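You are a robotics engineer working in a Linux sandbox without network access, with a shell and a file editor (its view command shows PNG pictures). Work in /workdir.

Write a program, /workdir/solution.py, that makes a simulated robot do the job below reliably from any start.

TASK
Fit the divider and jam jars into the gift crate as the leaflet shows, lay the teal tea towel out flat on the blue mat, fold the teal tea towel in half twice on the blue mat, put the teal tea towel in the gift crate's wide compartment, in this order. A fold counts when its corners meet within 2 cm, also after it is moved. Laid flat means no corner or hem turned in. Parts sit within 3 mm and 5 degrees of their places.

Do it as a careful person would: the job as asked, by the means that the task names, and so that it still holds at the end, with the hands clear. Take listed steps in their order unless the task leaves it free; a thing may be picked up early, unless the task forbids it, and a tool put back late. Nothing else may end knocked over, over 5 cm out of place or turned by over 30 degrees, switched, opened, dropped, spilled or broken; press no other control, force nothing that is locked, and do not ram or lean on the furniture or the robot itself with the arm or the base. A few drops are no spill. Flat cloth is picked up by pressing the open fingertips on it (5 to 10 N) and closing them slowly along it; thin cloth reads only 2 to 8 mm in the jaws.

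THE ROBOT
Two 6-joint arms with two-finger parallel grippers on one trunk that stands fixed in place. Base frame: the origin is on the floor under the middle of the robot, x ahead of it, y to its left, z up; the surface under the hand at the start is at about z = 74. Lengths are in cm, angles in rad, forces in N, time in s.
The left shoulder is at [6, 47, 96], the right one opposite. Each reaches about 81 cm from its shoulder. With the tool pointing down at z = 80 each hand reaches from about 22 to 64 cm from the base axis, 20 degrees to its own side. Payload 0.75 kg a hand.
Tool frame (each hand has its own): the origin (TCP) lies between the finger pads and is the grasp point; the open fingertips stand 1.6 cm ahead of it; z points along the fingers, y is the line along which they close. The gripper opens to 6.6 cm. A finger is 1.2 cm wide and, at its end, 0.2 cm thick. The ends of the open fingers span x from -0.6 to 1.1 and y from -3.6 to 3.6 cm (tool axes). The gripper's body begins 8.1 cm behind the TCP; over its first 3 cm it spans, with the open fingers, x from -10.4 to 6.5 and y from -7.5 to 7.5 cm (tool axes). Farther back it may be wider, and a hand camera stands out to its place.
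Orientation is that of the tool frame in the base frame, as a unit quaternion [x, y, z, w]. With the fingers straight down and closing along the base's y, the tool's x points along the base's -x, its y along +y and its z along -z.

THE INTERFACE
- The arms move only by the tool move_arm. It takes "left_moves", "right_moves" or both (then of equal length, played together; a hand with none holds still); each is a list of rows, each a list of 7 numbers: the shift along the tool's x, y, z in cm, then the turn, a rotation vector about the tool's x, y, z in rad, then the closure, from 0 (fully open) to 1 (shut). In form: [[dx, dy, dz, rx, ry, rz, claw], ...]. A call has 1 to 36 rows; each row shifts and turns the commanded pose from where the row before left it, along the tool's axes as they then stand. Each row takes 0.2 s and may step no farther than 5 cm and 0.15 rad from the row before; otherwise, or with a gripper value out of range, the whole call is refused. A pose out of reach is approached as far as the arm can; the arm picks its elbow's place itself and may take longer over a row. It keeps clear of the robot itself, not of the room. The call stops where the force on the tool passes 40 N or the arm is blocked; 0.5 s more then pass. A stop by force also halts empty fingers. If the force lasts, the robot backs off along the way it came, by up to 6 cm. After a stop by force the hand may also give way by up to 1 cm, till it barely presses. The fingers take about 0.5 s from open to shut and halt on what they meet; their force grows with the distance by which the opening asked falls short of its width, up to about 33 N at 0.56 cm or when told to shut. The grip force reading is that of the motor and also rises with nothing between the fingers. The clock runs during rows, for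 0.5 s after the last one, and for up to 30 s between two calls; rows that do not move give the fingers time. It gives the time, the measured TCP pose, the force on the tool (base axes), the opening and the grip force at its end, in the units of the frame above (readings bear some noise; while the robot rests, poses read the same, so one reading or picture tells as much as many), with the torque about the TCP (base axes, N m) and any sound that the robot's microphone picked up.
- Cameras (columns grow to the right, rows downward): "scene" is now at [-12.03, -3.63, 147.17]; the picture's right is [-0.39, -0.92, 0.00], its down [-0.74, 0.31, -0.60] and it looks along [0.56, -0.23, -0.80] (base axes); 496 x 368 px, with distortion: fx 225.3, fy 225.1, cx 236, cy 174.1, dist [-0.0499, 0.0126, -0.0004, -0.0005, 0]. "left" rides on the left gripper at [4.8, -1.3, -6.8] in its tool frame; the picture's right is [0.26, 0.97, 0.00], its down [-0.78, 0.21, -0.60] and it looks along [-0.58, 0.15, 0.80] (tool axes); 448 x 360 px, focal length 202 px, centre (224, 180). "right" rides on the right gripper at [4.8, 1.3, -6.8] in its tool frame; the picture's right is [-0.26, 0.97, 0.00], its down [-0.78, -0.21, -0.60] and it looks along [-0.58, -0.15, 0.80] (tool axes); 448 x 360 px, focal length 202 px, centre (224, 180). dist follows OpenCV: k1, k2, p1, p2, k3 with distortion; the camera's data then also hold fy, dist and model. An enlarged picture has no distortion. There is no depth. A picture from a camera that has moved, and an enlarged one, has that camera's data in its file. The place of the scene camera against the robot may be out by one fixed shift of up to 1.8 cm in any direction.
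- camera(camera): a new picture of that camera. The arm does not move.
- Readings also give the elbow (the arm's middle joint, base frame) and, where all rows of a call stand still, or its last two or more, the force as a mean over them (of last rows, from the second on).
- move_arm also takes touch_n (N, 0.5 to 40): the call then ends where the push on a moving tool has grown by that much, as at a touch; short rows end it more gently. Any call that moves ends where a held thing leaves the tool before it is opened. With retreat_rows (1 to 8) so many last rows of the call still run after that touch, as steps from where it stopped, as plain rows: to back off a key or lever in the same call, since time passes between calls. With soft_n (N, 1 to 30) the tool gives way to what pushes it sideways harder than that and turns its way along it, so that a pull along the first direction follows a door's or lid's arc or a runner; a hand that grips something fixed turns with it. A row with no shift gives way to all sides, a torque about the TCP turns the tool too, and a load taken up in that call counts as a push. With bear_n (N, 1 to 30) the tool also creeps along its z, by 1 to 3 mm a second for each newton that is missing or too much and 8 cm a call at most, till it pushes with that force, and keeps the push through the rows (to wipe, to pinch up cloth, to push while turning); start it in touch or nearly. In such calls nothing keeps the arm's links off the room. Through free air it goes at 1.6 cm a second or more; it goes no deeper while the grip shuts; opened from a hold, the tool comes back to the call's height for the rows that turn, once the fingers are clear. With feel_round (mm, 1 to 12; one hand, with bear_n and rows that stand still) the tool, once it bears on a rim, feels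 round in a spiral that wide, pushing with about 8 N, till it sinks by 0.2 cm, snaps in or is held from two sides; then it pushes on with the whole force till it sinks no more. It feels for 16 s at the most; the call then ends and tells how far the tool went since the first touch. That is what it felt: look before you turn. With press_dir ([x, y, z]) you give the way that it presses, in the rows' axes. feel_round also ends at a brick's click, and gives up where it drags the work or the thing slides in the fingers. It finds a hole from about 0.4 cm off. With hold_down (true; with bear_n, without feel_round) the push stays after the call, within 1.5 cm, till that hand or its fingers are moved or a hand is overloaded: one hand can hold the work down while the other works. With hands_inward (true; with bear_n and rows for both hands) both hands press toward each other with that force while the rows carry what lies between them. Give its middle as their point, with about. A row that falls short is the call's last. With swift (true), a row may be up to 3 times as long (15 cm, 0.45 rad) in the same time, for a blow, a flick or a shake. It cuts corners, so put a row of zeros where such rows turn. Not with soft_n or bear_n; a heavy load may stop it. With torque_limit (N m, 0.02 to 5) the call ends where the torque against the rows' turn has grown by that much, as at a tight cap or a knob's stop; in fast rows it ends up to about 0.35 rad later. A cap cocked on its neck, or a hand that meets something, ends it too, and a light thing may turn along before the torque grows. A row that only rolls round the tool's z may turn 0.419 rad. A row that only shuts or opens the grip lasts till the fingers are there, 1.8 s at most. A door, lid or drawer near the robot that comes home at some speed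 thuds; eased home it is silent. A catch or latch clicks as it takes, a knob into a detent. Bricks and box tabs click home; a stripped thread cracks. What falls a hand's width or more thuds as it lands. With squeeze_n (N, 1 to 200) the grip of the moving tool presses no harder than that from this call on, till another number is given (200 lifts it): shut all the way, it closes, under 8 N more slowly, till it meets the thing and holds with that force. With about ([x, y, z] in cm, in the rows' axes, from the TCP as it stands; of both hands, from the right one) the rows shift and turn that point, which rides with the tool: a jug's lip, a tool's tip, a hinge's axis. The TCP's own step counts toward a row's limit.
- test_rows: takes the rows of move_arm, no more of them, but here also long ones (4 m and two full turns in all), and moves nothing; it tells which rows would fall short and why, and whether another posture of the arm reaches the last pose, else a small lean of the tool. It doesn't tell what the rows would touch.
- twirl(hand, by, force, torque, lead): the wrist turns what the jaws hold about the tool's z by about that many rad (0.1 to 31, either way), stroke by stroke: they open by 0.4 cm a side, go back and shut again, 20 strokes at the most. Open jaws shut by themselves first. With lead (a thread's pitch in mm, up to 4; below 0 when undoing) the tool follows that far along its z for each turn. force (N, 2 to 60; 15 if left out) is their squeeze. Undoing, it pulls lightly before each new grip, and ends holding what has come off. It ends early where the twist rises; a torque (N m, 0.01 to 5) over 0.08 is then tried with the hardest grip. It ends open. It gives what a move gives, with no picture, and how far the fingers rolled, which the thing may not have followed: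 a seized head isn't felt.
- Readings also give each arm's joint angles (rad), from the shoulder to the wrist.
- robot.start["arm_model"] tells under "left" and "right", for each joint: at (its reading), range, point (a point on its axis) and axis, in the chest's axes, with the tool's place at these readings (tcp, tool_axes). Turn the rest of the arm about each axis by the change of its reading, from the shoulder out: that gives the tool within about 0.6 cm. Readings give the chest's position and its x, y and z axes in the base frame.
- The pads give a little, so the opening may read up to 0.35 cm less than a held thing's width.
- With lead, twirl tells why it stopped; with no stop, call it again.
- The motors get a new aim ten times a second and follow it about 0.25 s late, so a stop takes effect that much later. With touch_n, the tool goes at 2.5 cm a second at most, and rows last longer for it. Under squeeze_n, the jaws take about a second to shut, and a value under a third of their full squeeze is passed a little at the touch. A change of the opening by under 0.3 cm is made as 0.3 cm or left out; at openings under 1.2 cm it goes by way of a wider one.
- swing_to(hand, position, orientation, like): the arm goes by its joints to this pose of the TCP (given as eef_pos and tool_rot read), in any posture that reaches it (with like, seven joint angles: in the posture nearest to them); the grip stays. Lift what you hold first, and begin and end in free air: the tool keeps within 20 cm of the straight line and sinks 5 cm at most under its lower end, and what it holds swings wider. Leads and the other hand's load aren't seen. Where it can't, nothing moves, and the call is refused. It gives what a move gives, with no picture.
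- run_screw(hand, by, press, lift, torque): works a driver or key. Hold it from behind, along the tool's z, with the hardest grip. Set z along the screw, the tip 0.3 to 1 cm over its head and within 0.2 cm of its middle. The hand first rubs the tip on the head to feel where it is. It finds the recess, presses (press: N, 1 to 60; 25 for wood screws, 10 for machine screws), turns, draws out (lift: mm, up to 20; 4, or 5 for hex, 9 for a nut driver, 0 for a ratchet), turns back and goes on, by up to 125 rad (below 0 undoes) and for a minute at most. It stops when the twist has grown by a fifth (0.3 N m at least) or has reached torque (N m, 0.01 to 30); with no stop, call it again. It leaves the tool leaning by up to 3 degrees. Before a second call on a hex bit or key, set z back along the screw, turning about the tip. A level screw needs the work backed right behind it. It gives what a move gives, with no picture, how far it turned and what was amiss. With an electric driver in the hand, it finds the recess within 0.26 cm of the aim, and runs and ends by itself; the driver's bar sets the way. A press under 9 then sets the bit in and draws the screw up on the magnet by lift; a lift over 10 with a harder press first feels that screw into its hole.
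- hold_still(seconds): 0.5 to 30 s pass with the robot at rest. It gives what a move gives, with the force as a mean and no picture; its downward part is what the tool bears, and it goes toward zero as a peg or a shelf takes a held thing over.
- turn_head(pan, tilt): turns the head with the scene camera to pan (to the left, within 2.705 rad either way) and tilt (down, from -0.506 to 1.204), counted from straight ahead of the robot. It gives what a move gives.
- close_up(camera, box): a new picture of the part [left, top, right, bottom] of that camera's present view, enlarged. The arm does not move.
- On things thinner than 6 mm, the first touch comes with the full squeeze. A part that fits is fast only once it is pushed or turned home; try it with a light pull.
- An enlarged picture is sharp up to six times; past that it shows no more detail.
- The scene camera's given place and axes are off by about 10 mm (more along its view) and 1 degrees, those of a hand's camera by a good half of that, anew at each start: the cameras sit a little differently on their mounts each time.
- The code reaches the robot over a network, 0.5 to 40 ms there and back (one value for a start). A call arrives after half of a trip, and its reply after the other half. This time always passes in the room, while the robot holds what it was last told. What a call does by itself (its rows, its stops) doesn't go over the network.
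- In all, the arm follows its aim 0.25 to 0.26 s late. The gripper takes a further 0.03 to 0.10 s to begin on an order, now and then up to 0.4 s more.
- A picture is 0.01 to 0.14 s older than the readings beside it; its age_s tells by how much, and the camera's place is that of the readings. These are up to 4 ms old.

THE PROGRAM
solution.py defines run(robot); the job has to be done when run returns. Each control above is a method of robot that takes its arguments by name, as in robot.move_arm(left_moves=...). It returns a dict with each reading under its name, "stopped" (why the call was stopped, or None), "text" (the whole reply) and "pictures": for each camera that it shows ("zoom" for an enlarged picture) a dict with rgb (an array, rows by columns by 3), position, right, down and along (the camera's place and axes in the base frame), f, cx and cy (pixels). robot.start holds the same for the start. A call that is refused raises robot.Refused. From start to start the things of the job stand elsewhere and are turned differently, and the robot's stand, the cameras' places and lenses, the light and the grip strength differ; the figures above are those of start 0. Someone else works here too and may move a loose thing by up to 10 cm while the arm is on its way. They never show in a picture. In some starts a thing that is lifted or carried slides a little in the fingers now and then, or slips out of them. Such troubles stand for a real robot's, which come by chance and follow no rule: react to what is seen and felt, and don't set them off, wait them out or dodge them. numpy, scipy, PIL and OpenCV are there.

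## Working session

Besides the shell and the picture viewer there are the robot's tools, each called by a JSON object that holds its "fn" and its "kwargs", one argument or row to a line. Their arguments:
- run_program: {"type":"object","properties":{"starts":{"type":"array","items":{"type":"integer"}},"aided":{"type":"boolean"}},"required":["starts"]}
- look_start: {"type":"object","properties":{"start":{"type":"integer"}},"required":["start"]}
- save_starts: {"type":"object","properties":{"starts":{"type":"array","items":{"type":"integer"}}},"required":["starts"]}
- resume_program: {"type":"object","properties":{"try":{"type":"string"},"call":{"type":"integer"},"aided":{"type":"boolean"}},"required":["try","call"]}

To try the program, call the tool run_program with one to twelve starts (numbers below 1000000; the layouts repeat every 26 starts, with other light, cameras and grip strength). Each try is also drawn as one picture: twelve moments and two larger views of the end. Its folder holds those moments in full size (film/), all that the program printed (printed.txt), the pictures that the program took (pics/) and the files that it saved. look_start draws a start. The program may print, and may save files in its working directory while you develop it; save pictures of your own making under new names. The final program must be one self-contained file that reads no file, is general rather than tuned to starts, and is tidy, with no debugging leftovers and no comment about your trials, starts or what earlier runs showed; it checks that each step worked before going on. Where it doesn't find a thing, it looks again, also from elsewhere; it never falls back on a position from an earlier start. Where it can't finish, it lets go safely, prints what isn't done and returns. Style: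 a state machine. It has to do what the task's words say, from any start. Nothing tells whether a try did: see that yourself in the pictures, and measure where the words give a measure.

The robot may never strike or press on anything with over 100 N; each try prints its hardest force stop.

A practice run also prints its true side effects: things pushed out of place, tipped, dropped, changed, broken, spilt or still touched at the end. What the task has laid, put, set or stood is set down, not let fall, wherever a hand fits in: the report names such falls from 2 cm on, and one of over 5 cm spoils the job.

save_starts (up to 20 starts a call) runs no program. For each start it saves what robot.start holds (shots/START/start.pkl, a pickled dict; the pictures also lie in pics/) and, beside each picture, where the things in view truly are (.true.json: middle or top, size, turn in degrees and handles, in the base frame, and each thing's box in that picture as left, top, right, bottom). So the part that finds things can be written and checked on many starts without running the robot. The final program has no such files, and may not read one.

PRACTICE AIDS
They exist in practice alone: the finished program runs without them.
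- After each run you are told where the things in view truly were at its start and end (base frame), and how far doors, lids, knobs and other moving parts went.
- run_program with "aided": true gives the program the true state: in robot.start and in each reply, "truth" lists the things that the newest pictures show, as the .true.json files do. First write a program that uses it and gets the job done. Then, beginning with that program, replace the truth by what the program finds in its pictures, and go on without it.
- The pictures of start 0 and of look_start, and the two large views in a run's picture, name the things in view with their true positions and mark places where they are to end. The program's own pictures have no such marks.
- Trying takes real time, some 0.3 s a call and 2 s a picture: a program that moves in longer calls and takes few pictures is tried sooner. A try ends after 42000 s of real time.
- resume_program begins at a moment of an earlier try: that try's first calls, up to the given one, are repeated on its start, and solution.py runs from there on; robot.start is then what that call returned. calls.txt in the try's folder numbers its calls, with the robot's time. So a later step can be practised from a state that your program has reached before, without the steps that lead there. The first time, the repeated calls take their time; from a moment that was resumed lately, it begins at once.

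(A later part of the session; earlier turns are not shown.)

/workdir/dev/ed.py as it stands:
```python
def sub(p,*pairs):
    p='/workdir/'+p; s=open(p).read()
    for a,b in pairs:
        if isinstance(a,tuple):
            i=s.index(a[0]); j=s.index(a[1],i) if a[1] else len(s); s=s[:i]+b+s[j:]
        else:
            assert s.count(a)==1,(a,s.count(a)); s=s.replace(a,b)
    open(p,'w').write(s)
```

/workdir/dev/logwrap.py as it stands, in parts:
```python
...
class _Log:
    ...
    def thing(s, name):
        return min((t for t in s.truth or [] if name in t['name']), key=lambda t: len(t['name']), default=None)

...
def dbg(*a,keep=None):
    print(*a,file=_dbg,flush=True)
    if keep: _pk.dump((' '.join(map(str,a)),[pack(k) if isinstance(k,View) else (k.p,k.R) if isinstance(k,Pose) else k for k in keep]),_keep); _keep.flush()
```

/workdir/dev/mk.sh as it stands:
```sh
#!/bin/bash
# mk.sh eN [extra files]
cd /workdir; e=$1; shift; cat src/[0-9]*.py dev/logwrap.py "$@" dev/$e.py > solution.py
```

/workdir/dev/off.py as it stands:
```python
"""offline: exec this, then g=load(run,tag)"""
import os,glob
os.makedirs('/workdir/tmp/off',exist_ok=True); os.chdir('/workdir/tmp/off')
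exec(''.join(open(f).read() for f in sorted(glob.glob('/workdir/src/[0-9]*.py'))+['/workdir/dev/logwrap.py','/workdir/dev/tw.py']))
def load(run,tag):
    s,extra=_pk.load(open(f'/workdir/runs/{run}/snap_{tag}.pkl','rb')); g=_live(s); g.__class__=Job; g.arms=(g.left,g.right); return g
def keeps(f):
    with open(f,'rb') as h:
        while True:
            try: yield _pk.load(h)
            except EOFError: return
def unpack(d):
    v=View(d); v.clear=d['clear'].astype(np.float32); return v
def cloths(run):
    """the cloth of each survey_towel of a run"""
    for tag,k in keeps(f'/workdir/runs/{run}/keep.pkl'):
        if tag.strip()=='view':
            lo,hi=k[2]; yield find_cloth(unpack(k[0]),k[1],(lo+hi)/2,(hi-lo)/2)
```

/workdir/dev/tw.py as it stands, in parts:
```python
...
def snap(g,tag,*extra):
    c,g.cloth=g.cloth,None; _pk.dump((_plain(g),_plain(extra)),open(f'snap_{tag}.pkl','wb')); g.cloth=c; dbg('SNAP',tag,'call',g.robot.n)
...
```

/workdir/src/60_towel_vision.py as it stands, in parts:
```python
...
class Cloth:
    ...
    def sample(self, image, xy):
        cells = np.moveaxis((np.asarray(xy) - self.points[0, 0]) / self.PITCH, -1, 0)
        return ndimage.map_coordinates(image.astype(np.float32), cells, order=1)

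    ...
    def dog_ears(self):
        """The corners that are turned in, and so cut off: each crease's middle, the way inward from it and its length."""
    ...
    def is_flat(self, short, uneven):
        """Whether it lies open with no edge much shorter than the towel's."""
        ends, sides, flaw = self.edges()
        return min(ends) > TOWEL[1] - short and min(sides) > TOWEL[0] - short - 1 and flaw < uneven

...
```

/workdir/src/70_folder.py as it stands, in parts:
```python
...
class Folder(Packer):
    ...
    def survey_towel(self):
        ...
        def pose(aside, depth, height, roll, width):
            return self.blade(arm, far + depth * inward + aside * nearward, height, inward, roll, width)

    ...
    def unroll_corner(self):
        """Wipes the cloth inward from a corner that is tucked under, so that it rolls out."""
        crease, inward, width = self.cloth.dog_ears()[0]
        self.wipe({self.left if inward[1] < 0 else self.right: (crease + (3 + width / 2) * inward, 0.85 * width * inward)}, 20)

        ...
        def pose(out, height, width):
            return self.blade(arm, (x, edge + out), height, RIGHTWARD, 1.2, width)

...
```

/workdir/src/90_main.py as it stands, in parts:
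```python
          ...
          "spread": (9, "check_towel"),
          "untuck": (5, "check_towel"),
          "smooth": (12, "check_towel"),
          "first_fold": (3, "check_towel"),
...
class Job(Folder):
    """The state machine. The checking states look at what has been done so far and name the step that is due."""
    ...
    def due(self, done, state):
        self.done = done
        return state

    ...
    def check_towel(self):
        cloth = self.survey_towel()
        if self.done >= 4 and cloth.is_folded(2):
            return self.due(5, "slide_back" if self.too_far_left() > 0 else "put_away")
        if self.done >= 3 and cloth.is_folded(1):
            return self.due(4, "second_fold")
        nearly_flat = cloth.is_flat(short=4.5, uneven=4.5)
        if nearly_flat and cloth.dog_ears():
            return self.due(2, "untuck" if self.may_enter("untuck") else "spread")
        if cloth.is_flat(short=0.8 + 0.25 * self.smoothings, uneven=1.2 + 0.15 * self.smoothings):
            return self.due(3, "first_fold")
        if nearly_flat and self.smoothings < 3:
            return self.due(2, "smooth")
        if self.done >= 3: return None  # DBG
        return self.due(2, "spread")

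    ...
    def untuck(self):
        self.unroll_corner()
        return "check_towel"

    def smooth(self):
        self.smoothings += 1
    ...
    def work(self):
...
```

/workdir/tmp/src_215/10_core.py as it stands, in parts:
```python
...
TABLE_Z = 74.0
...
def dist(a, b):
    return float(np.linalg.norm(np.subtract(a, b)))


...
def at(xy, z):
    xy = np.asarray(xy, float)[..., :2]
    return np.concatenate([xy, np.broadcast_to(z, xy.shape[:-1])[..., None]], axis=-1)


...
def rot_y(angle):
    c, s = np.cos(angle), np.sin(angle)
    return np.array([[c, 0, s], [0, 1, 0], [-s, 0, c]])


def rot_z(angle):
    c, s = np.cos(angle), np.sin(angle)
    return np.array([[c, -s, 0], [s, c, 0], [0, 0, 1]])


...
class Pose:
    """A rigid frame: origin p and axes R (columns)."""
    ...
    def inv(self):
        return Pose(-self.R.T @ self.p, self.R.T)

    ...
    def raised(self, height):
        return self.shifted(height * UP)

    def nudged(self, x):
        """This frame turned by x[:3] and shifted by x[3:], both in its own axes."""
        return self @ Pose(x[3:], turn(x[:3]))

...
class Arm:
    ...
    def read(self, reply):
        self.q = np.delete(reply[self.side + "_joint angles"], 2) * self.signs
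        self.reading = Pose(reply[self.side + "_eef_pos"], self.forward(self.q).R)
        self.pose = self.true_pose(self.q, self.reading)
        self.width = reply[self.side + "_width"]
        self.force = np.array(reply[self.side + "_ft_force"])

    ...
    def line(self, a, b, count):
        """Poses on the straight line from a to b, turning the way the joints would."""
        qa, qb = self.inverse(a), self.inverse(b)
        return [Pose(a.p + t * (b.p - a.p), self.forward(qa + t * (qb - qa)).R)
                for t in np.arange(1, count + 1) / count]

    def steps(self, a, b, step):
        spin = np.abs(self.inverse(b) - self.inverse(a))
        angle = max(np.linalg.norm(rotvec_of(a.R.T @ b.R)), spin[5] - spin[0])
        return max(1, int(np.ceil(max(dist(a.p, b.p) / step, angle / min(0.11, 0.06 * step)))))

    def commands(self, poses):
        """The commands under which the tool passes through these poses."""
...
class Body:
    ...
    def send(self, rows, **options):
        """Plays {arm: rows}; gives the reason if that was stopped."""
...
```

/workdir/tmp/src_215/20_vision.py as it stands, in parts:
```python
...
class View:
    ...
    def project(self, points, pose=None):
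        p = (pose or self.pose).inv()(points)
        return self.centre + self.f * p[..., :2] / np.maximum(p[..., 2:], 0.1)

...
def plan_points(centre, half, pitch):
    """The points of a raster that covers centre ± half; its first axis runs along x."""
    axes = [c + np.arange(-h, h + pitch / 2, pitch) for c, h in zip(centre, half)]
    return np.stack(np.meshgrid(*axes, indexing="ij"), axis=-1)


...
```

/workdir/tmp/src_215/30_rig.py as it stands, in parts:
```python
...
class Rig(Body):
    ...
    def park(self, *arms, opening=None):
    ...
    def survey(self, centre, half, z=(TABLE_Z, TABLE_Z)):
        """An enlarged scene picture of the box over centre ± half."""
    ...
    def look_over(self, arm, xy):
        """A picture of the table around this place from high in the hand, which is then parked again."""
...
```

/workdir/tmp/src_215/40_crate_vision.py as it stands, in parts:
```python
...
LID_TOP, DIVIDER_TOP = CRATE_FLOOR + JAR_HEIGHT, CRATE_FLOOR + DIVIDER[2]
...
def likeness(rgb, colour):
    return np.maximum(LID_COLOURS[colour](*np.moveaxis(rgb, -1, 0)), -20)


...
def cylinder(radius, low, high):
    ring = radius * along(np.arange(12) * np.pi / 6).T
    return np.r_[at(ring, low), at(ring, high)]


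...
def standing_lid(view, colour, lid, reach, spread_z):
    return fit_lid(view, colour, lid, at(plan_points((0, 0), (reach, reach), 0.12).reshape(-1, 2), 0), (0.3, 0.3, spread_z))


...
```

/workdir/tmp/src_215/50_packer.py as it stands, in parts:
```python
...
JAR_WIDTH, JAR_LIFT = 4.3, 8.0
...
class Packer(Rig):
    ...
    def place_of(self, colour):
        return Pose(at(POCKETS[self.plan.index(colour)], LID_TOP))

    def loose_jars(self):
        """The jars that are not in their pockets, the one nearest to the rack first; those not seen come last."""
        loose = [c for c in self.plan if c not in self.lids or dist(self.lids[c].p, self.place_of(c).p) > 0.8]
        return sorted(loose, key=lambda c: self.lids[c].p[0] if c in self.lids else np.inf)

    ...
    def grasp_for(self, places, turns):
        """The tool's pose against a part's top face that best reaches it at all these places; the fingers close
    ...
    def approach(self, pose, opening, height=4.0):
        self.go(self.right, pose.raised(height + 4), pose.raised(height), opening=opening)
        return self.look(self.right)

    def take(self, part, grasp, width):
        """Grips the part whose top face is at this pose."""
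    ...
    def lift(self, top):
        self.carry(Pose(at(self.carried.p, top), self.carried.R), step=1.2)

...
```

View /workdir/tmp/m.png

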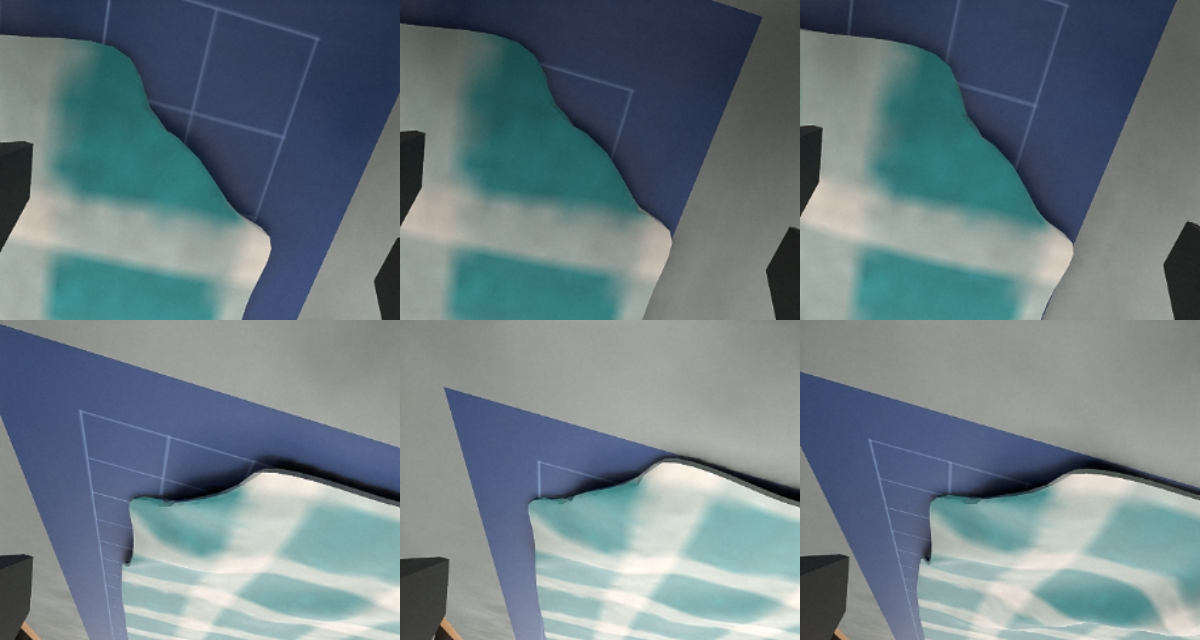

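```bash
cd /workdir && python3 - <<'E'
exec(open('/workdir/dev/ed.py').read())
sub('src/90_main.py',(('        nearly_flat = cloth','        if self.done >= 3: return None'),'''        if cloth.is_flat(short=0.8 + 0.25 * self.smoothings, uneven=1.2 + 0.15 * self.smoothings) and not cloth.dog_ears():
            return self.due(3, "first_fold")
        if self.smoothings < 3 and cloth.is_flat(short=4.5, uneven=4.5):
            return self.due(2, "untuck" if cloth.dog_ears() else "smooth")
'''),('''        self.unroll_corner()
        return "check_towel"
''','''        self.unroll_corner()
        self.survey_towel()
        return "smooth"
'''),('"untuck": (5,','"untuck": (18,'),('"smooth": (12,','"smooth": (18,'))
E
bash dev/mk.sh res dev/tw.py; printf "215_start38 255 g.until='first_fold'\n215_start38 293 g.until='first_fold'\n220_start15 87 g.until='spread'\n" > tmp/run
```

```text
(no output)
```

{"fn": "resume_program", "kwargs": {
  "try": "215_start38",
  "call": 255,
  "aided": true
}}

```text
start 38: the program ran to its end; ended at 383 s after 26 calls; force stops 0; side effects: none; picture: runs/223_start38/film.png
truly, at the start (base frame, cm): crate divider middle [45.8, -45.3, 77.0], turned -103.0 degrees; strawberry jam jar middle [47.7, -57.8, 78.0], turned -103.0 degrees; quince jam jar middle [53.3, -52.4, 78.0], turned -103.0 degrees; gooseberry jam jar middle [38.9, -55.8, 78.0], turned -103.0 degrees; rhubarb jam jar middle [36.1, -48.5, 78.0], turned -103.0 degrees; blackberry jam jar middle [44.7, -50.4, 78.0], turned -103.0 degrees; teal tea towel middle [48.3, 22.9, 75.5], its own corners [[52.8, 5.2, 74.1], [67.4, 14.2, 74.1], [29.7, 28.8, 74.1], [34.4, 16.7, 74.1]], 37% lying open; blue mat top [45.0, -7.0, 74.0], turned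 -90.0 degrees; gift crate's wide compartment top [44.5, -51.2, 74.6], turned -103.0 degrees; gift crate middle [45.3, -47.7, 76.1], turned -103.0 degrees
truly, at the end (base frame, cm): crate divider middle [46.8, -40.0, 77.0], turned -102.0 degrees; strawberry jam jar middle [37.3, -34.3, 78.0], turned -102.0 degrees; quince jam jar middle [42.4, -35.3, 78.0], turned -102.0 degrees; gooseberry jam jar middle [47.8, -36.5, 78.0], turned -102.0 degrees; rhubarb jam jar middle [52.8, -37.6, 78.0], turned -102.0 degrees; blackberry jam jar middle [57.9, -38.9, 78.0], turned -103.0 degrees; teal tea towel middle [44.1, -5.7, 74.1], its own corners [[60.5, 17.1, 74.1], [27.1, 16.6, 74.1], [28.3, -29.1, 74.1], [61.8, -27.6, 74.1]], 99% lying open; blue mat top [45.0, -7.0, 74.0], turned -90.0 degrees; gift crate's wide compartment top [44.5, -50.9, 74.6], turned -102.0 degrees; gift crate middle [45.3, -47.4, 76.1], turned -102.0 degrees
```

{"fn": "resume_program", "kwargs": {
  "try": "215_start38",
  "call": 293,
  "aided": true
}}

```text
start 38: the program ran to its end; ended at 434 s after 26 calls; force stops 0; side effects: none; picture: runs/224_start38/film.png
truly, at the start (base frame, cm): crate divider middle [45.8, -45.3, 77.0], turned -103.0 degrees; strawberry jam jar middle [47.7, -57.8, 78.0], turned -103.0 degrees; quince jam jar middle [53.3, -52.4, 78.0], turned -103.0 degrees; gooseberry jam jar middle [38.9, -55.8, 78.0], turned -103.0 degrees; rhubarb jam jar middle [36.1, -48.5, 78.0], turned -103.0 degrees; blackberry jam jar middle [44.7, -50.4, 78.0], turned -103.0 degrees; teal tea towel middle [48.3, 22.9, 75.5], its own corners [[52.8, 5.2, 74.1], [67.4, 14.2, 74.1], [29.7, 28.8, 74.1], [34.4, 16.7, 74.1]], 37% lying open; blue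 mat top [45.0, -7.0, 74.0], turned -90.0 degrees; gift crate's wide compartment top [44.5, -51.2, 74.6], turned -103.0 degrees; gift crate middle [45.3, -47.7, 76.1], turned -103.0 degrees
truly, at the end (base frame, cm): crate divider middle [46.8, -40.0, 77.0], turned -102.0 degrees; strawberry jam jar middle [37.3, -34.3, 78.0], turned -102.0 degrees; quince jam jar middle [42.4, -35.3, 78.0], turned -102.0 degrees; gooseberry jam jar middle [47.8, -36.5, 78.0], turned -102.0 degrees; rhubarb jam jar middle [52.8, -37.6, 78.0], turned -102.0 degrees; blackberry jam jar middle [57.9, -38.9, 78.0], turned -103.0 degrees; teal tea towel middle [44.3, -4.5, 74.1], its own corners [[60.6, 18.8, 74.1], [27.1, 18.0, 74.1], [28.0, -27.8, 74.1], [61.8, -26.8, 74.1]], 99% lying open; blue mat top [45.0, -7.0, 74.0], turned -90.0 degrees; gift crate's wide compartment top [44.5, -50.9, 74.6], turned -102.0 degrees; gift crate middle [45.3, -47.4, 76.1], turned -102.0 degrees
```

{"fn": "resume_program", "kwargs": {
  "try": "220_start15",
  "call": 458,
  "aided": true
}}

```text
start 15: the program ran to its end; ended at 806 s after 72 calls; force stops 0; side effects: none; picture: runs/225_start15/film.png
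truly, at the start (base frame, cm): crate divider middle [51.0, -53.6, 77.0], turned 111.0 degrees; strawberry jam jar middle [42.5, -44.3, 78.0], turned 111.0 degrees; quince jam jar middle [40.9, -51.9, 78.0], turned 111.0 degrees; gooseberry jam jar middle [50.9, -41.0, 78.0], turned 111.0 degrees; rhubarb jam jar middle [57.3, -45.5, 78.0], turned 111.0 degrees; blackberry jam jar middle [49.1, -48.7, 78.0], turned 111.0 degrees; teal tea towel middle [47.2, 18.5, 75.5], its own corners [[54.6, 1.9, 74.1], [67.5, 13.2, 74.1], [27.9, 21.2, 74.1], [34.3, 10.1, 74.1]], 37% lying open; blue mat top [45.0, -7.0, 74.0], turned -90.0 degrees; gift crate's wide compartment top [48.8, -48.0, 74.6], turned 111.0 degrees; gift crate middle [50.1, -51.3, 76.1], turned 111.0 degrees
truly, at the end (base frame, cm): crate divider middle [53.3, -58.6, 77.0], turned 112.0 degrees; strawberry jam jar middle [64.4, -58.0, 78.0], turned 112.0 degrees; quince jam jar middle [59.4, -59.9, 78.0], turned 112.0 degrees; gooseberry jam jar middle [54.5, -61.8, 78.0], turned 112.0 degrees; rhubarb jam jar middle [49.5, -63.9, 78.0], turned 112.0 degrees; blackberry jam jar middle [44.5, -65.7, 78.0], turned 118.0 degrees; teal tea towel middle [43.0, -5.5, 74.1], its own corners [[58.2, 18.5, 74.2], [26.9, 14.5, 74.1], [27.8, -29.6, 74.1], [61.3, -27.0, 74.1]], 100% lying open; blue mat top [45.0, -7.0, 74.0], turned -90.0 degrees; gift crate's wide compartment top [49.0, -48.2, 74.6], turned 112.0 degrees; gift crate middle [50.4, -51.5, 76.1], turned 112.0 degrees
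```

```bash
cd /workdir && for r in 223_start38 224_start38 225_start15; do echo $r; grep "STATE [^c]\|edges\|RETRY" runs/$r/dbg.txt | tr '\n' ' '; echo; done
```

```text
223_start38
  edges [33.  31.5] [44.1 45.1] 1.5 STATE untuck 3   edges [32.8 32. ] [44.2 44.1] 1.4 STATE smooth 13   edges [33.3 33.1] [44.6 45.6] 1.1 STATE first_fold 26 
224_start38
  edges [32.9 31.6] [45.5 45. ] 1.4 STATE untuck 3   edges [33.1 30.8] [45.3 43.2] 2.7 STATE smooth 13   edges [33.3 33.3] [45.3 45.5] 0.5 STATE first_fold 26 
225_start15
  edges [33.3 32.9] [45.3 43.3] 1.9 STATE untuck 3   edges [33.1 30.8] [45.3 40.7] 5.5 STATE smooth 13   edges [33.4 31.2] [45.4 45.1] 1.8 STATE untuck 26   edges [33.4 29. ] [45.4 42.5] 5.4 STATE smooth 36   edges [33.2 31.2] [45.4 45.3] 1.7 STATE untuck 49   edges [33.3 31.1] [45.3 41.3] 4.8 STATE smooth 59   edges [33.4 31.6] [45.5 45.2] 1.6 STATE spread 72 
```

```bash
cd /workdir && python3 - <<'E'
exec(open('/workdir/dev/ed.py').read())
sub('src/90_main.py',(('        if cloth.is_flat(short=0.8','        if self.done >= 3: return None'),'''        tucked = bool(cloth.dog_ears())
        if cloth.is_flat(short=0.8 + 0.25 * self.smoothings, uneven=1.2 + 0.15 * self.smoothings) and not tucked:
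            return self.due(3, "first_fold")
        if cloth.is_flat(short=4.5, uneven=4.5) and self.smoothings < 3 - tucked:
            return self.due(2, "untuck" if tucked else "smooth")
'''),('"smooth": (18,','"smooth": (27,'))
E
cat > tmp/a.py <<'E'
exec(open('/workdir/dev/off.py').read())
rows=[]
for run in ('215_start32','215_start41'):
    K=[k for t,k in keeps(f'/workdir/runs/{run}/keep.pkl') if 'second look' in t or 'two views' in t]; print(len(K))
    K=[K[-1]] if run.endswith('32') else K[1:3]
    rows+=[cv2.resize(k[i]['rgb'],(520,400)) for k in K for i in (0,2)]
P=sorted(glob.glob('/workdir/runs/215_start32/pics/*.png'))
rows[0]=cv2.resize(cv2.imread([p for p in P if 'zoom' in p][-1])[...,::-1],(520,400)); rows[1]=cv2.resize(cv2.imread([p for p in P if 'right' in p][-1])[...,::-1],(520,400))
cv2.imwrite('/workdir/tmp/m.png',np.vstack([np.hstack(rows[i::2]) for i in (0,1)])[...,::-1])
E
python3 tmp/a.py
```

```text
2
10
```

View /workdir/tmp/m.png

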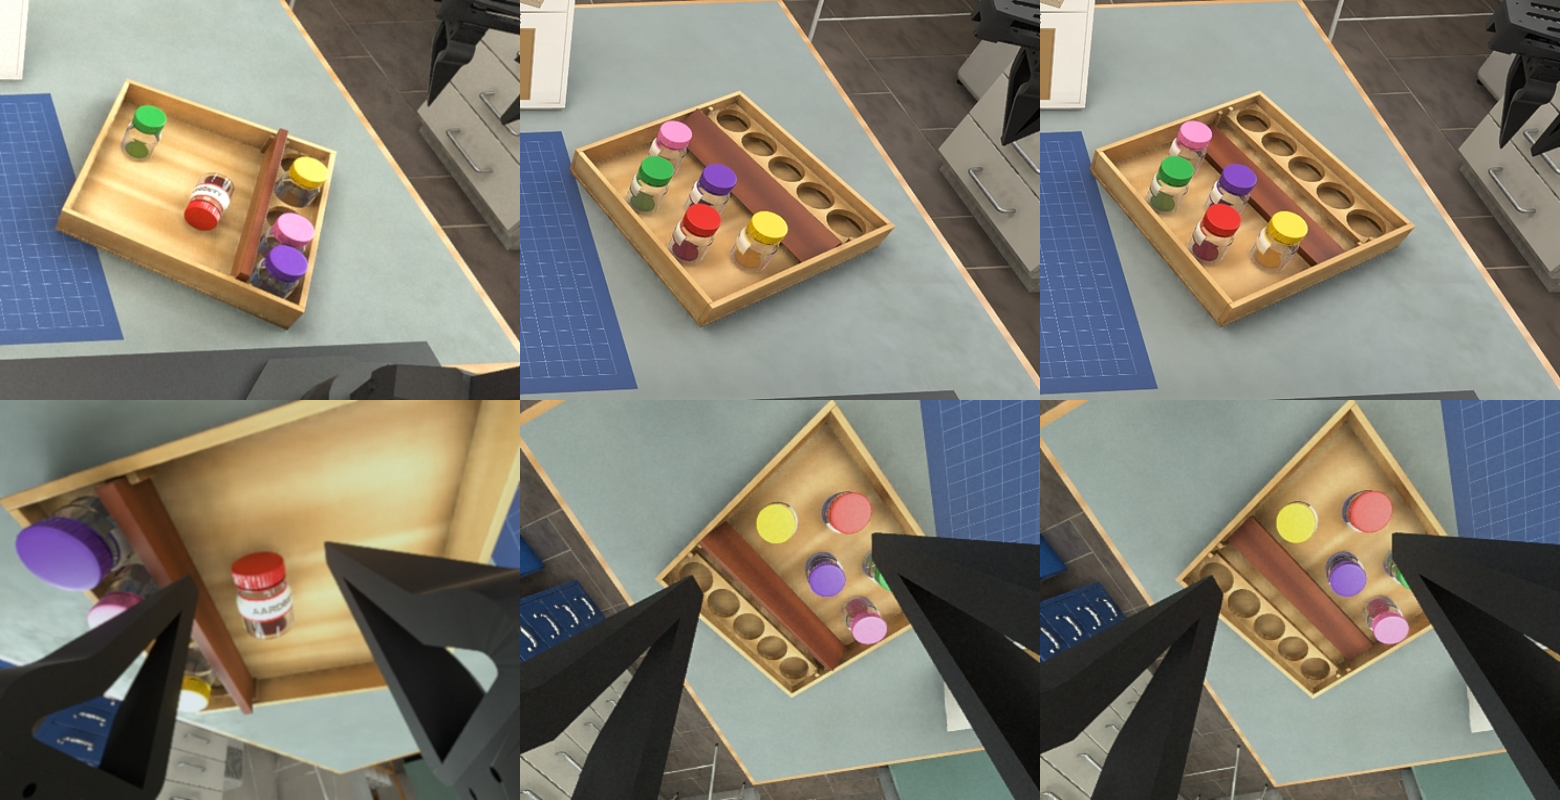

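```bash
cd /workdir && cat > dev/d1.py <<'E'
NAMES=dict(red='strawberry',yellow='quince',green='gooseberry',pink='rhubarb',purple='blackberry')
def record(g,tag,name):
    g.held=None; g.park(g.right,opening=6.6); g.robot.hold_still(seconds=2)
    v=g.survey(g.crate.p[:2],(23,23),(TABLE_Z,TABLE_Z+LID_TOP)); T=g.robot.truth; t=g.robot.thing(name); h=g.look_over(g.right,g.crate.p[:2])
    dbg('DROP',g.robot.n,tag,t and (g.crate.inv()(t['centre']).round(1),t['tilt']),keep=(v,g.crate,h,T)); snap(g,'%d'%g.robot.n,'check_crate'); return t
def run(robot):
    g=Job(_Log(robot)); g.until='place_jars'; g.work(); del g.until; arm=g.right; rng=np.random.default_rng(int(abs(g.crate.p[0]*1000)))
    for colour in g.loose_jars():
        place,lid=g.place_of(colour),g.lids[colour]
        grasp=g.grasp_for([pose.raised(h) for pose in (lid,place) for h in (0,JAR_LIFT)],np.linspace(-0.6,0.6,5))
        lid=standing_lid(g.approach(g.crate@lid@grasp,5.8),colour,g.crate@lid,0.9,0.05)
        if lid is None: continue
        try:
            g.take(lid,grasp,JAR_WIDTH); del g.lids[colour]; g.lift(LID_TOP+JAR_LIFT)
        except Retry: continue
        goal=g.crate@place.raised(JAR_LIFT)@g.held.inv(); path=arm.line(arm.pose,goal,arm.steps(arm.pose,goal,2.5))+[goal]; x=rng.uniform(-10.5,-1)
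        g.send({arm:arm.rows(arm.commands(path),[1.0 if g.crate.inv()(p.p)[0]>x else .1 for p in path])})
        record(g,'%s x%.1f'%(colour,x),NAMES[colour])
E
bash dev/mk.sh d1 dev/tw.py
```

```text
(no output)
```

{"fn": "run_program", "kwargs": {
  "starts": [32,41,38,15,5],
  "aided": true
}}

```text
start 32: the program ran to its end; ended at 218 s after 144 calls; force stops 0; side effects: none; picture: runs/226_start32/film.png
truly, at the start (base frame, cm): crate divider middle [43.1, -50.1, 77.0], turned 58.0 degrees; strawberry jam jar middle [45.6, -37.7, 78.0], turned 58.0 degrees; quince jam jar middle [38.5, -40.9, 78.0], turned 58.0 degrees; gooseberry jam jar middle [53.2, -42.6, 78.0], turned 58.0 degrees; rhubarb jam jar middle [53.3, -50.4, 78.0], turned 58.0 degrees; blackberry jam jar middle [45.9, -45.6, 78.0], turned 58.0 degrees; teal tea towel middle [46.9, 21.2, 75.5], its own corners [[56.6, 5.7, 74.1], [67.7, 18.8, 74.1], [27.4, 21.1, 74.1], [35.4, 11.0, 74.1]], 37% lying open; blue mat top [45.0, -7.0, 74.0], turned -90.0 degrees; gift crate's wide compartment top [46.3, -45.0, 74.6], turned 58.0 degrees; gift crate middle [44.4, -48.0, 76.1], turned 58.0 degrees
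truly, at the end (base frame, cm): crate divider middle [40.3, -54.7, 77.0], turned 58.0 degrees; strawberry jam jar middle [49.5, -40.9, 76.8], turned -33.0 degrees; quince jam jar middle [39.1, -45.1, 78.0], turned 58.0 degrees; gooseberry jam jar middle [49.3, -55.9, 76.8], turned 66.0 degrees; rhubarb jam jar middle [43.8, -51.5, 76.8], turned 150.0 degrees; blackberry jam jar middle [36.2, -48.7, 81.9], turned 60.0 degrees; teal tea towel middle [46.9, 21.2, 75.5], its own corners [[56.6, 5.7, 74.1], [67.7, 18.8, 74.1], [27.4, 21.1, 74.1], [35.4, 11.0, 74.1]], 37% lying open; blue mat top [45.0, -7.0, 74.0], turned -90.0 degrees; gift crate's wide compartment top [46.2, -45.2, 74.6], turned 58.0 degrees; gift crate middle [44.3, -48.2, 76.1], turned 58.0 degrees

start 41: the program ran to its end; ended at 227 s after 142 calls; force stops 0; side effects: none; picture: runs/226_start41/film.png
truly, at the start (base frame, cm): crate divider middle [51.0, -53.6, 77.0], turned 111.0 degrees; strawberry jam jar middle [42.5, -44.3, 78.0], turned 111.0 degrees; quince jam jar middle [40.9, -51.9, 78.0], turned 111.0 degrees; gooseberry jam jar middle [50.9, -41.0, 78.0], turned 111.0 degrees; rhubarb jam jar middle [57.3, -45.5, 78.0], turned 111.0 degrees; blackberry jam jar middle [49.1, -48.7, 78.0], turned 111.0 degrees; teal tea towel middle [47.2, 18.5, 75.5], its own corners [[54.6, 1.9, 74.1], [67.5, 13.2, 74.1], [27.9, 21.2, 74.1], [34.3, 10.1, 74.1]], 37% lying open; blue mat top [45.0, -7.0, 74.0], turned -90.0 degrees; gift crate's wide compartment top [48.8, -48.0, 74.6], turned 111.0 degrees; gift crate middle [50.1, -51.3, 76.1], turned 111.0 degrees
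truly, at the end (base frame, cm): crate divider middle [53.3, -58.8, 77.0], turned 112.0 degrees; strawberry jam jar middle [42.8, -44.8, 78.0], turned 113.0 degrees; quince jam jar middle [50.4, -56.4, 78.0], turned 112.0 degrees; gooseberry jam jar middle [65.0, -58.0, 80.0], turned 84.0 degrees; rhubarb jam jar middle [56.0, -49.4, 78.0], turned 112.0 degrees; blackberry jam jar middle [44.8, -66.9, 79.3], turned 173.0 degrees; teal tea towel middle [47.2, 18.5, 75.5], its own corners [[54.6, 1.9, 74.1], [67.5, 13.2, 74.1], [27.9, 21.2, 74.1], [34.3, 10.1, 74.1]], 37% lying open; blue mat top [45.0, -7.0, 74.0], turned -90.0 degrees; gift crate's wide compartment top [49.1, -48.5, 74.6], turned 112.0 degrees; gift crate middle [50.4, -51.8, 76.1], turned 112.0 degrees

start 38: the program ran to its end; ended at 228 s after 149 calls; force stops 0; side effects: none; picture: runs/226_start38/film.png
truly, at the start (base frame, cm): crate divider middle [45.8, -45.3, 77.0], turned -103.0 degrees; strawberry jam jar middle [47.7, -57.8, 78.0], turned -103.0 degrees; quince jam jar middle [53.3, -52.4, 78.0], turned -103.0 degrees; gooseberry jam jar middle [38.9, -55.8, 78.0], turned -103.0 degrees; rhubarb jam jar middle [36.1, -48.5, 78.0], turned -103.0 degrees; blackberry jam jar middle [44.7, -50.4, 78.0], turned -103.0 degrees; teal tea towel middle [48.3, 22.9, 75.5], its own corners [[52.8, 5.2, 74.1], [67.4, 14.2, 74.1], [29.7, 28.8, 74.1], [34.4, 16.7, 74.1]], 37% lying open; blue mat top [45.0, -7.0, 74.0], turned -90.0 degrees; gift crate's wide compartment top [44.5, -51.2, 74.6], turned -103.0 degrees; gift crate middle [45.3, -47.7, 76.1], turned -103.0 degrees
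truly, at the end (base frame, cm): crate divider middle [46.9, -40.1, 77.0], turned -102.0 degrees; strawberry jam jar middle [37.6, -33.5, 79.5], turned -156.0 degrees; quince jam jar middle [55.3, -45.8, 76.8], turned -102.0 degrees; gooseberry jam jar middle [46.9, -35.7, 79.7], turned -117.0 degrees; rhubarb jam jar middle [43.8, -43.5, 78.0], turned -100.0 degrees; blackberry jam jar middle [48.2, -45.1, 76.8], turned -14.0 degrees; teal tea towel middle [48.3, 22.9, 75.5], its own corners [[52.8, 5.2, 74.1], [67.4, 14.2, 74.1], [29.7, 28.8, 74.1], [34.4, 16.7, 74.1]], 37% lying open; blue mat top [45.0, -7.0, 74.0], turned -90.0 degrees; gift crate's wide compartment top [44.6, -51.0, 74.6], turned -102.0 degrees; gift crate middle [45.3, -47.5, 76.1], turned -102.0 degrees

start 15: the program ran to its end; ended at 227 s after 145 calls; force stops 0; side effects: none; picture: runs/226_start15/film.png
truly, at the start (base frame, cm): crate divider middle [51.0, -53.6, 77.0], turned 111.0 degrees; strawberry jam jar middle [42.5, -44.3, 78.0], turned 111.0 degrees; quince jam jar middle [40.9, -51.9, 78.0], turned 111.0 degrees; gooseberry jam jar middle [50.9, -41.0, 78.0], turned 111.0 degrees; rhubarb jam jar middle [57.3, -45.5, 78.0], turned 111.0 degrees; blackberry jam jar middle [49.1, -48.7, 78.0], turned 111.0 degrees; teal tea towel middle [47.2, 18.5, 75.5], its own corners [[54.6, 1.9, 74.1], [67.5, 13.2, 74.1], [27.9, 21.2, 74.1], [34.3, 10.1, 74.1]], 37% lying open; blue mat top [45.0, -7.0, 74.0], turned -90.0 degrees; gift crate's wide compartment top [48.8, -48.0, 74.6], turned 111.0 degrees; gift crate middle [50.1, -51.3, 76.1], turned 111.0 degrees
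truly, at the end (base frame, cm): crate divider middle [53.1, -58.6, 77.0], turned 112.0 degrees; strawberry jam jar middle [59.0, -50.8, 76.8], turned -155.0 degrees; quince jam jar middle [44.0, -55.7, 78.0], turned 83.0 degrees; gooseberry jam jar middle [55.5, -62.5, 79.6], turned 114.0 degrees; rhubarb jam jar middle [52.6, -53.0, 78.0], turned 150.0 degrees; blackberry jam jar middle [45.3, -59.6, 82.5], turned 109.0 degrees; teal tea towel middle [47.2, 18.5, 75.5], its own corners [[54.6, 1.9, 74.1], [67.5, 13.2, 74.1], [27.9, 21.2, 74.1], [34.3, 10.1, 74.1]], 37% lying open; blue mat top [45.0, -7.0, 74.0], turned -90.0 degrees; gift crate's wide compartment top [48.9, -48.2, 74.6], turned 111.0 degrees; gift crate middle [50.3, -51.5, 76.1], turned 111.0 degrees

start 5: the program ran to its end; ended at 233 s after 150 calls; force stops 0; side effects: none; picture: runs/226_start5/film.png
truly, at the start (base frame, cm): crate divider middle [48.3, -49.6, 77.0], turned -99.0 degrees; strawberry jam jar middle [50.9, -62.0, 78.0], turned -99.0 degrees; quince jam jar middle [56.1, -56.3, 78.0], turned -99.0 degrees; gooseberry jam jar middle [42.0, -60.6, 78.0], turned -99.0 degrees; rhubarb jam jar middle [38.8, -53.5, 78.0], turned -99.0 degrees; blackberry jam jar middle [47.5, -54.9, 78.0], turned -99.0 degrees; teal tea towel middle [44.6, 22.6, 75.5], its own corners [[52.3, 6.1, 74.1], [65.0, 17.6, 74.1], [25.3, 25.0, 74.1], [32.0, 13.9, 74.1]], 37% lying open; blue mat top [45.0, -7.0, 74.0], turned -90.0 degrees; gift crate's wide compartment top [47.3, -55.6, 74.6], turned -99.0 degrees; gift crate middle [47.9, -52.1, 76.1], turned -99.0 degrees
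truly, at the end (base frame, cm): crate divider middle [49.0, -44.3, 77.0], turned -99.0 degrees; strawberry jam jar middle [37.4, -47.7, 76.8], turned -6.0 degrees; quince jam jar middle [47.4, -44.1, 82.8], turned -96.0 degrees; gooseberry jam jar middle [42.3, -46.7, 78.4], turned -119.0 degrees; rhubarb jam jar middle [50.8, -52.0, 76.8], turned 42.0 degrees; blackberry jam jar middle [51.9, -58.4, 76.8], turned 99.0 degrees; teal tea towel middle [44.6, 22.6, 75.5], its own corners [[52.3, 6.1, 74.1], [65.0, 17.6, 74.1], [25.3, 25.0, 74.1], [32.0, 13.9, 74.1]], 37% lying open; blue mat top [45.0, -7.0, 74.0], turned -90.0 degrees; gift crate's wide compartment top [47.4, -55.3, 74.6], turned -99.0 degrees; gift crate middle [47.9, -51.8, 76.1], turned -99.0 degrees
```

```bash
cd /workdir && for d in runs/226_*; do echo -n "${d:5}: "; grep DROP $d/dbg.txt | sed 's/DROP //; s/array//; s/  */ /g' | tr '\n' ';'; echo; done; cat > tmp/a.py <<'E'
exec(open('/workdir/dev/off.py').read())
I=[]
for d in sorted(glob.glob('/workdir/runs/226_*')):
    k=[k for t,k in keeps(d+'/keep.pkl') if 'DROP' in t][-1]; I.append(k[0]['rgb'][30:330,30:420])
I.append(I[0]*0)
cv2.imwrite('/workdir/tmp/m.png',np.vstack([np.hstack(I[:3]),np.hstack(I[3:6])])[...,::-1]); print([t for t in k[3] if 'jar' in t['name']][0])
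E
python3 tmp/a.py
```

```text
226_start15: 93 pink x-3.7 (([-1.4, -1.6, 4. ]), 0);106 yellow x-2.0 (([-0.4, 5.5, 4. ]), 0);119 purple x-8.3 (([-5.8, 7.4, 8.5]), 28);132 red x-8.3 (([-2.6, -8.6, 2.8]), 91);145 green x-5.9 (([-12.2, -1.1, 5.6]), 60);
226_start32: 92 pink x-7.2 (([-2.7, -1.1, 2.9]), 91);105 yellow x-2.4 (([-0.1, 5.6, 4.1]), 0);118 purple x-7.6 (([-4.5, 6.2, 7.9]), 41);131 green x-5.9 (([-0. , -7.4, 2.9]), 92);144 red x-1.6 (([ 9.2, -0.9, 2.9]), 91);
226_start38: 97 pink x-5.6 (([-3.6, -1.8, 4. ]), 0);110 purple x-7.1 (([-2.7, 2.5, 2.8]), 91);123 yellow x-5.2 (([-4.5, 9.6, 2.8]), 91);136 red x-9.4 (([-12. , -10.4, 5.5]), 60);149 green x-2.8 (([-11.8, -0.9, 5.7]), 68);
226_start41: 96 yellow x-3.5 (([-4.2, 1.5, 4. ]), 0);109 pink x-2.0 (([ 0.2, -6.3, 4. ]), 0);122 purple x-9.8 (([-12. , 10.5, 5.3]), 50);142 green x-8.0 (([-11.1, -11.5, 6. ]), 127);
226_start5: 98 pink x-8.5 (([-0.2, 3.3, 2.8]), 92);111 yellow x-7.4 (([-7.5, -1.5, 8.8]), 0);124 purple x-2.7 (([6. , 5.2, 2.8]), 91);137 red x-9.1 (([ -2.4, -10.3, 2.8]), 92);150 green x-1.4 (([-4.2, -6.1, 4.4]), 49);
{'name': 'strawberry jam jar', 'centre': [37.4, -47.7, 76.8], 'size': [4.6, 4.6, 6.8], 'yaw': -6.0, 'tilt': 91, 'foot_top_z': [74.4, 79.3]}
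```

View /workdir/tmp/m.png

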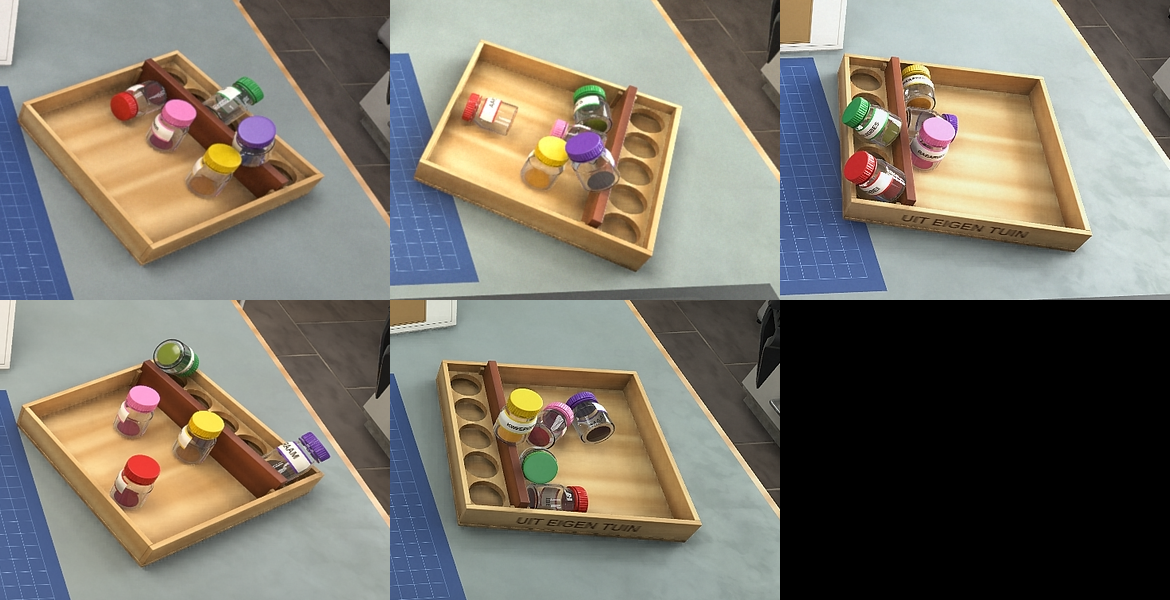

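```bash
cd /workdir && cat > tmp/sil.py <<'E'
class Silhouettes:
    """What several views show of a plainly coloured, convex thing; `shows` rates each pixel from 0 to 1."""

    def __init__(self, views, shows):
        self.views = views
        self.images = [((2 * shows(view.rgb) - 1) * view.clear).astype(np.float32) for view in views]

    def middle(self, points):
        """The one of these points that lies deepest within all of them."""
        depths = [view.sample(cv2.GaussianBlur(image + 1, (0, 0), 6), view.project(points)) for view, image in zip(self.views, self.images)]
        return points[np.unravel_index(np.prod(depths, axis=0).argmax(), points.shape[:-1])]

    def overlap(self, corners):
        total = 0.0
        for view, image in zip(self.views, self.images):
            mask = np.zeros(image.shape, np.uint8)
            cv2.fillConvexPoly(mask, cv2.convexHull((16 * view.project(corners)).astype(np.int32)), 1, shift=4)
            total += cv2.mean(image, mask)[0] * cv2.countNonZero(mask) * (view.pose.inv()(corners)[:, 2].mean() / view.f) ** 2
        return total / len(self.views)

    def fit(self, body, poses, spread):
        """The body's pose, near one of these, that covers them best, and the area by which it does."""
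        def refined(pose):
            fit = minimize(lambda x: -self.overlap(pose.nudged(x)(body)), np.zeros(6), method="Nelder-Mead",
                           options=dict(initial_simplex=np.r_[np.zeros((1, 6)), np.diag(spread)], maxfev=200))
            return pose.nudged(fit.x), -fit.fun

        best = sorted(poses, key=lambda pose: -self.overlap(pose(body)))[:5]
        return max(map(refined, best), key=lambda fit: fit[1])

LH=1.2; TH=(20,60)
def locate_lid(views,colour,crate):
    shapes=Silhouettes(views,lambda rgb:np.clip((likeness(rgb,colour)-TH[0])/(TH[1]-TH[0]),0,1))
    m=shapes.middle(np.array([at(plan_points(crate.p[:2],(28,28),.5),TABLE_Z+z) for z in np.arange(2,13,.5)]))
    poses=[Pose(m,rot_z(h)@rot_y(t)) for t in (0.1,.45,.8,1.15,1.5) for h in np.arange(0,2*np.pi,.35/np.sin(t))]
    return shapes.fit(cylinder(2.15,-LH/2,LH/2),poses,[.25,.25,0,.5,.5,.5])
E
cat > tmp/a.py <<'E'
exec(open('/workdir/dev/off.py').read()); from scipy.optimize import minimize; import time,sys
exec(open('/workdir/tmp/sil.py').read()); [exec(a) for a in sys.argv[1:]]
NAMES=dict(red='strawberry',yellow='quince',green='gooseberry',pink='rhubarb',purple='blackberry'); I=[]
for d in sorted(glob.glob('/workdir/runs/226_*')):
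    for tag,k in keeps(d+'/keep.pkl'):
        if 'DROP' not in tag: continue
        col=tag.split()[2]; t=[t for t in k[3] if NAMES[col] in t['name']][0]; V=[unpack(k[0]),unpack(k[2])]; t0=time.time()
        P,s=locate_lid(V,col,Pose(*k[1])); e=min(dist(P([0,0,z]),t['centre']) for z in (-2.8,2.8))
        print('%s t%d/%d e%.1f s%.1f'%(col[:3],t['tilt'],np.degrees(np.arccos(abs(P.R[2,2]))),e,s),end=' | ')
        row=[]
        for v in V:
            u=v.project(P.p); r=v.f*5/v.pose.inv()(P.p)[2]; M=np.array([[60/r,0,60-u[0]*60/r],[0,60/r,60-u[1]*60/r]])
            im=cv2.warpAffine(v.rgb,M,(120,120)); L=np.clip(likeness(im,col)*2.5,0,255)[...,None].repeat(3,2).astype(np.uint8); im=im.astype(np.uint8)
            cv2.polylines(L,[cv2.convexHull((v.project(P(cylinder(2.15,-LH/2,LH/2)))@M[:,:2].T+M[:,2]).astype(np.int32))],True,(255,0,0)); row+=[im,L]
        I.append(np.hstack(row))
print(time.time()-t0)
cv2.imwrite('/workdir/tmp/m.png',np.vstack([np.hstack(I[i:i+3]) for i in range(0,24,3)])[...,::-1])
E
python3 tmp/a.py
```

```text
pin t0/19 e1.0 s10.6 | yel t0/2 e0.6 s13.9 | pur t28/22 e1.6 s12.7 | red t91/87 e0.7 s10.2 | gre t60/45 e0.2 s4.1 | pin t91/83 e0.8 s1.6 | yel t0/2 e0.6 s13.9 | pur t41/45 e0.7 s11.4 | gre t92/51 e2.0 s3.1 | red t91/88 e5.1 s2.1 | pin t0/72 e9.1 s3.5 | pur t91/89 e1.0 s-0.9 | yel t91/40 e26.8 s0.7 | red t60/55 e0.3 s9.9 | gre t68/84 e5.5 s3.6 | yel t0/5 e0.5 s13.4 | pin t0/17 e0.9 s8.9 | pur t50/40 e3.7 s2.7 | gre t127/85 e2.3 s-2.7 | pin t92/48 e1.5 s-0.9 | yel t0/86 e2.3 s8.2 | pur t91/60 e1.6 s1.8 | red t92/77 e0.4 s3.4 | gre t49/45 e0.5 s10.7 | 0.20432472229003906
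```

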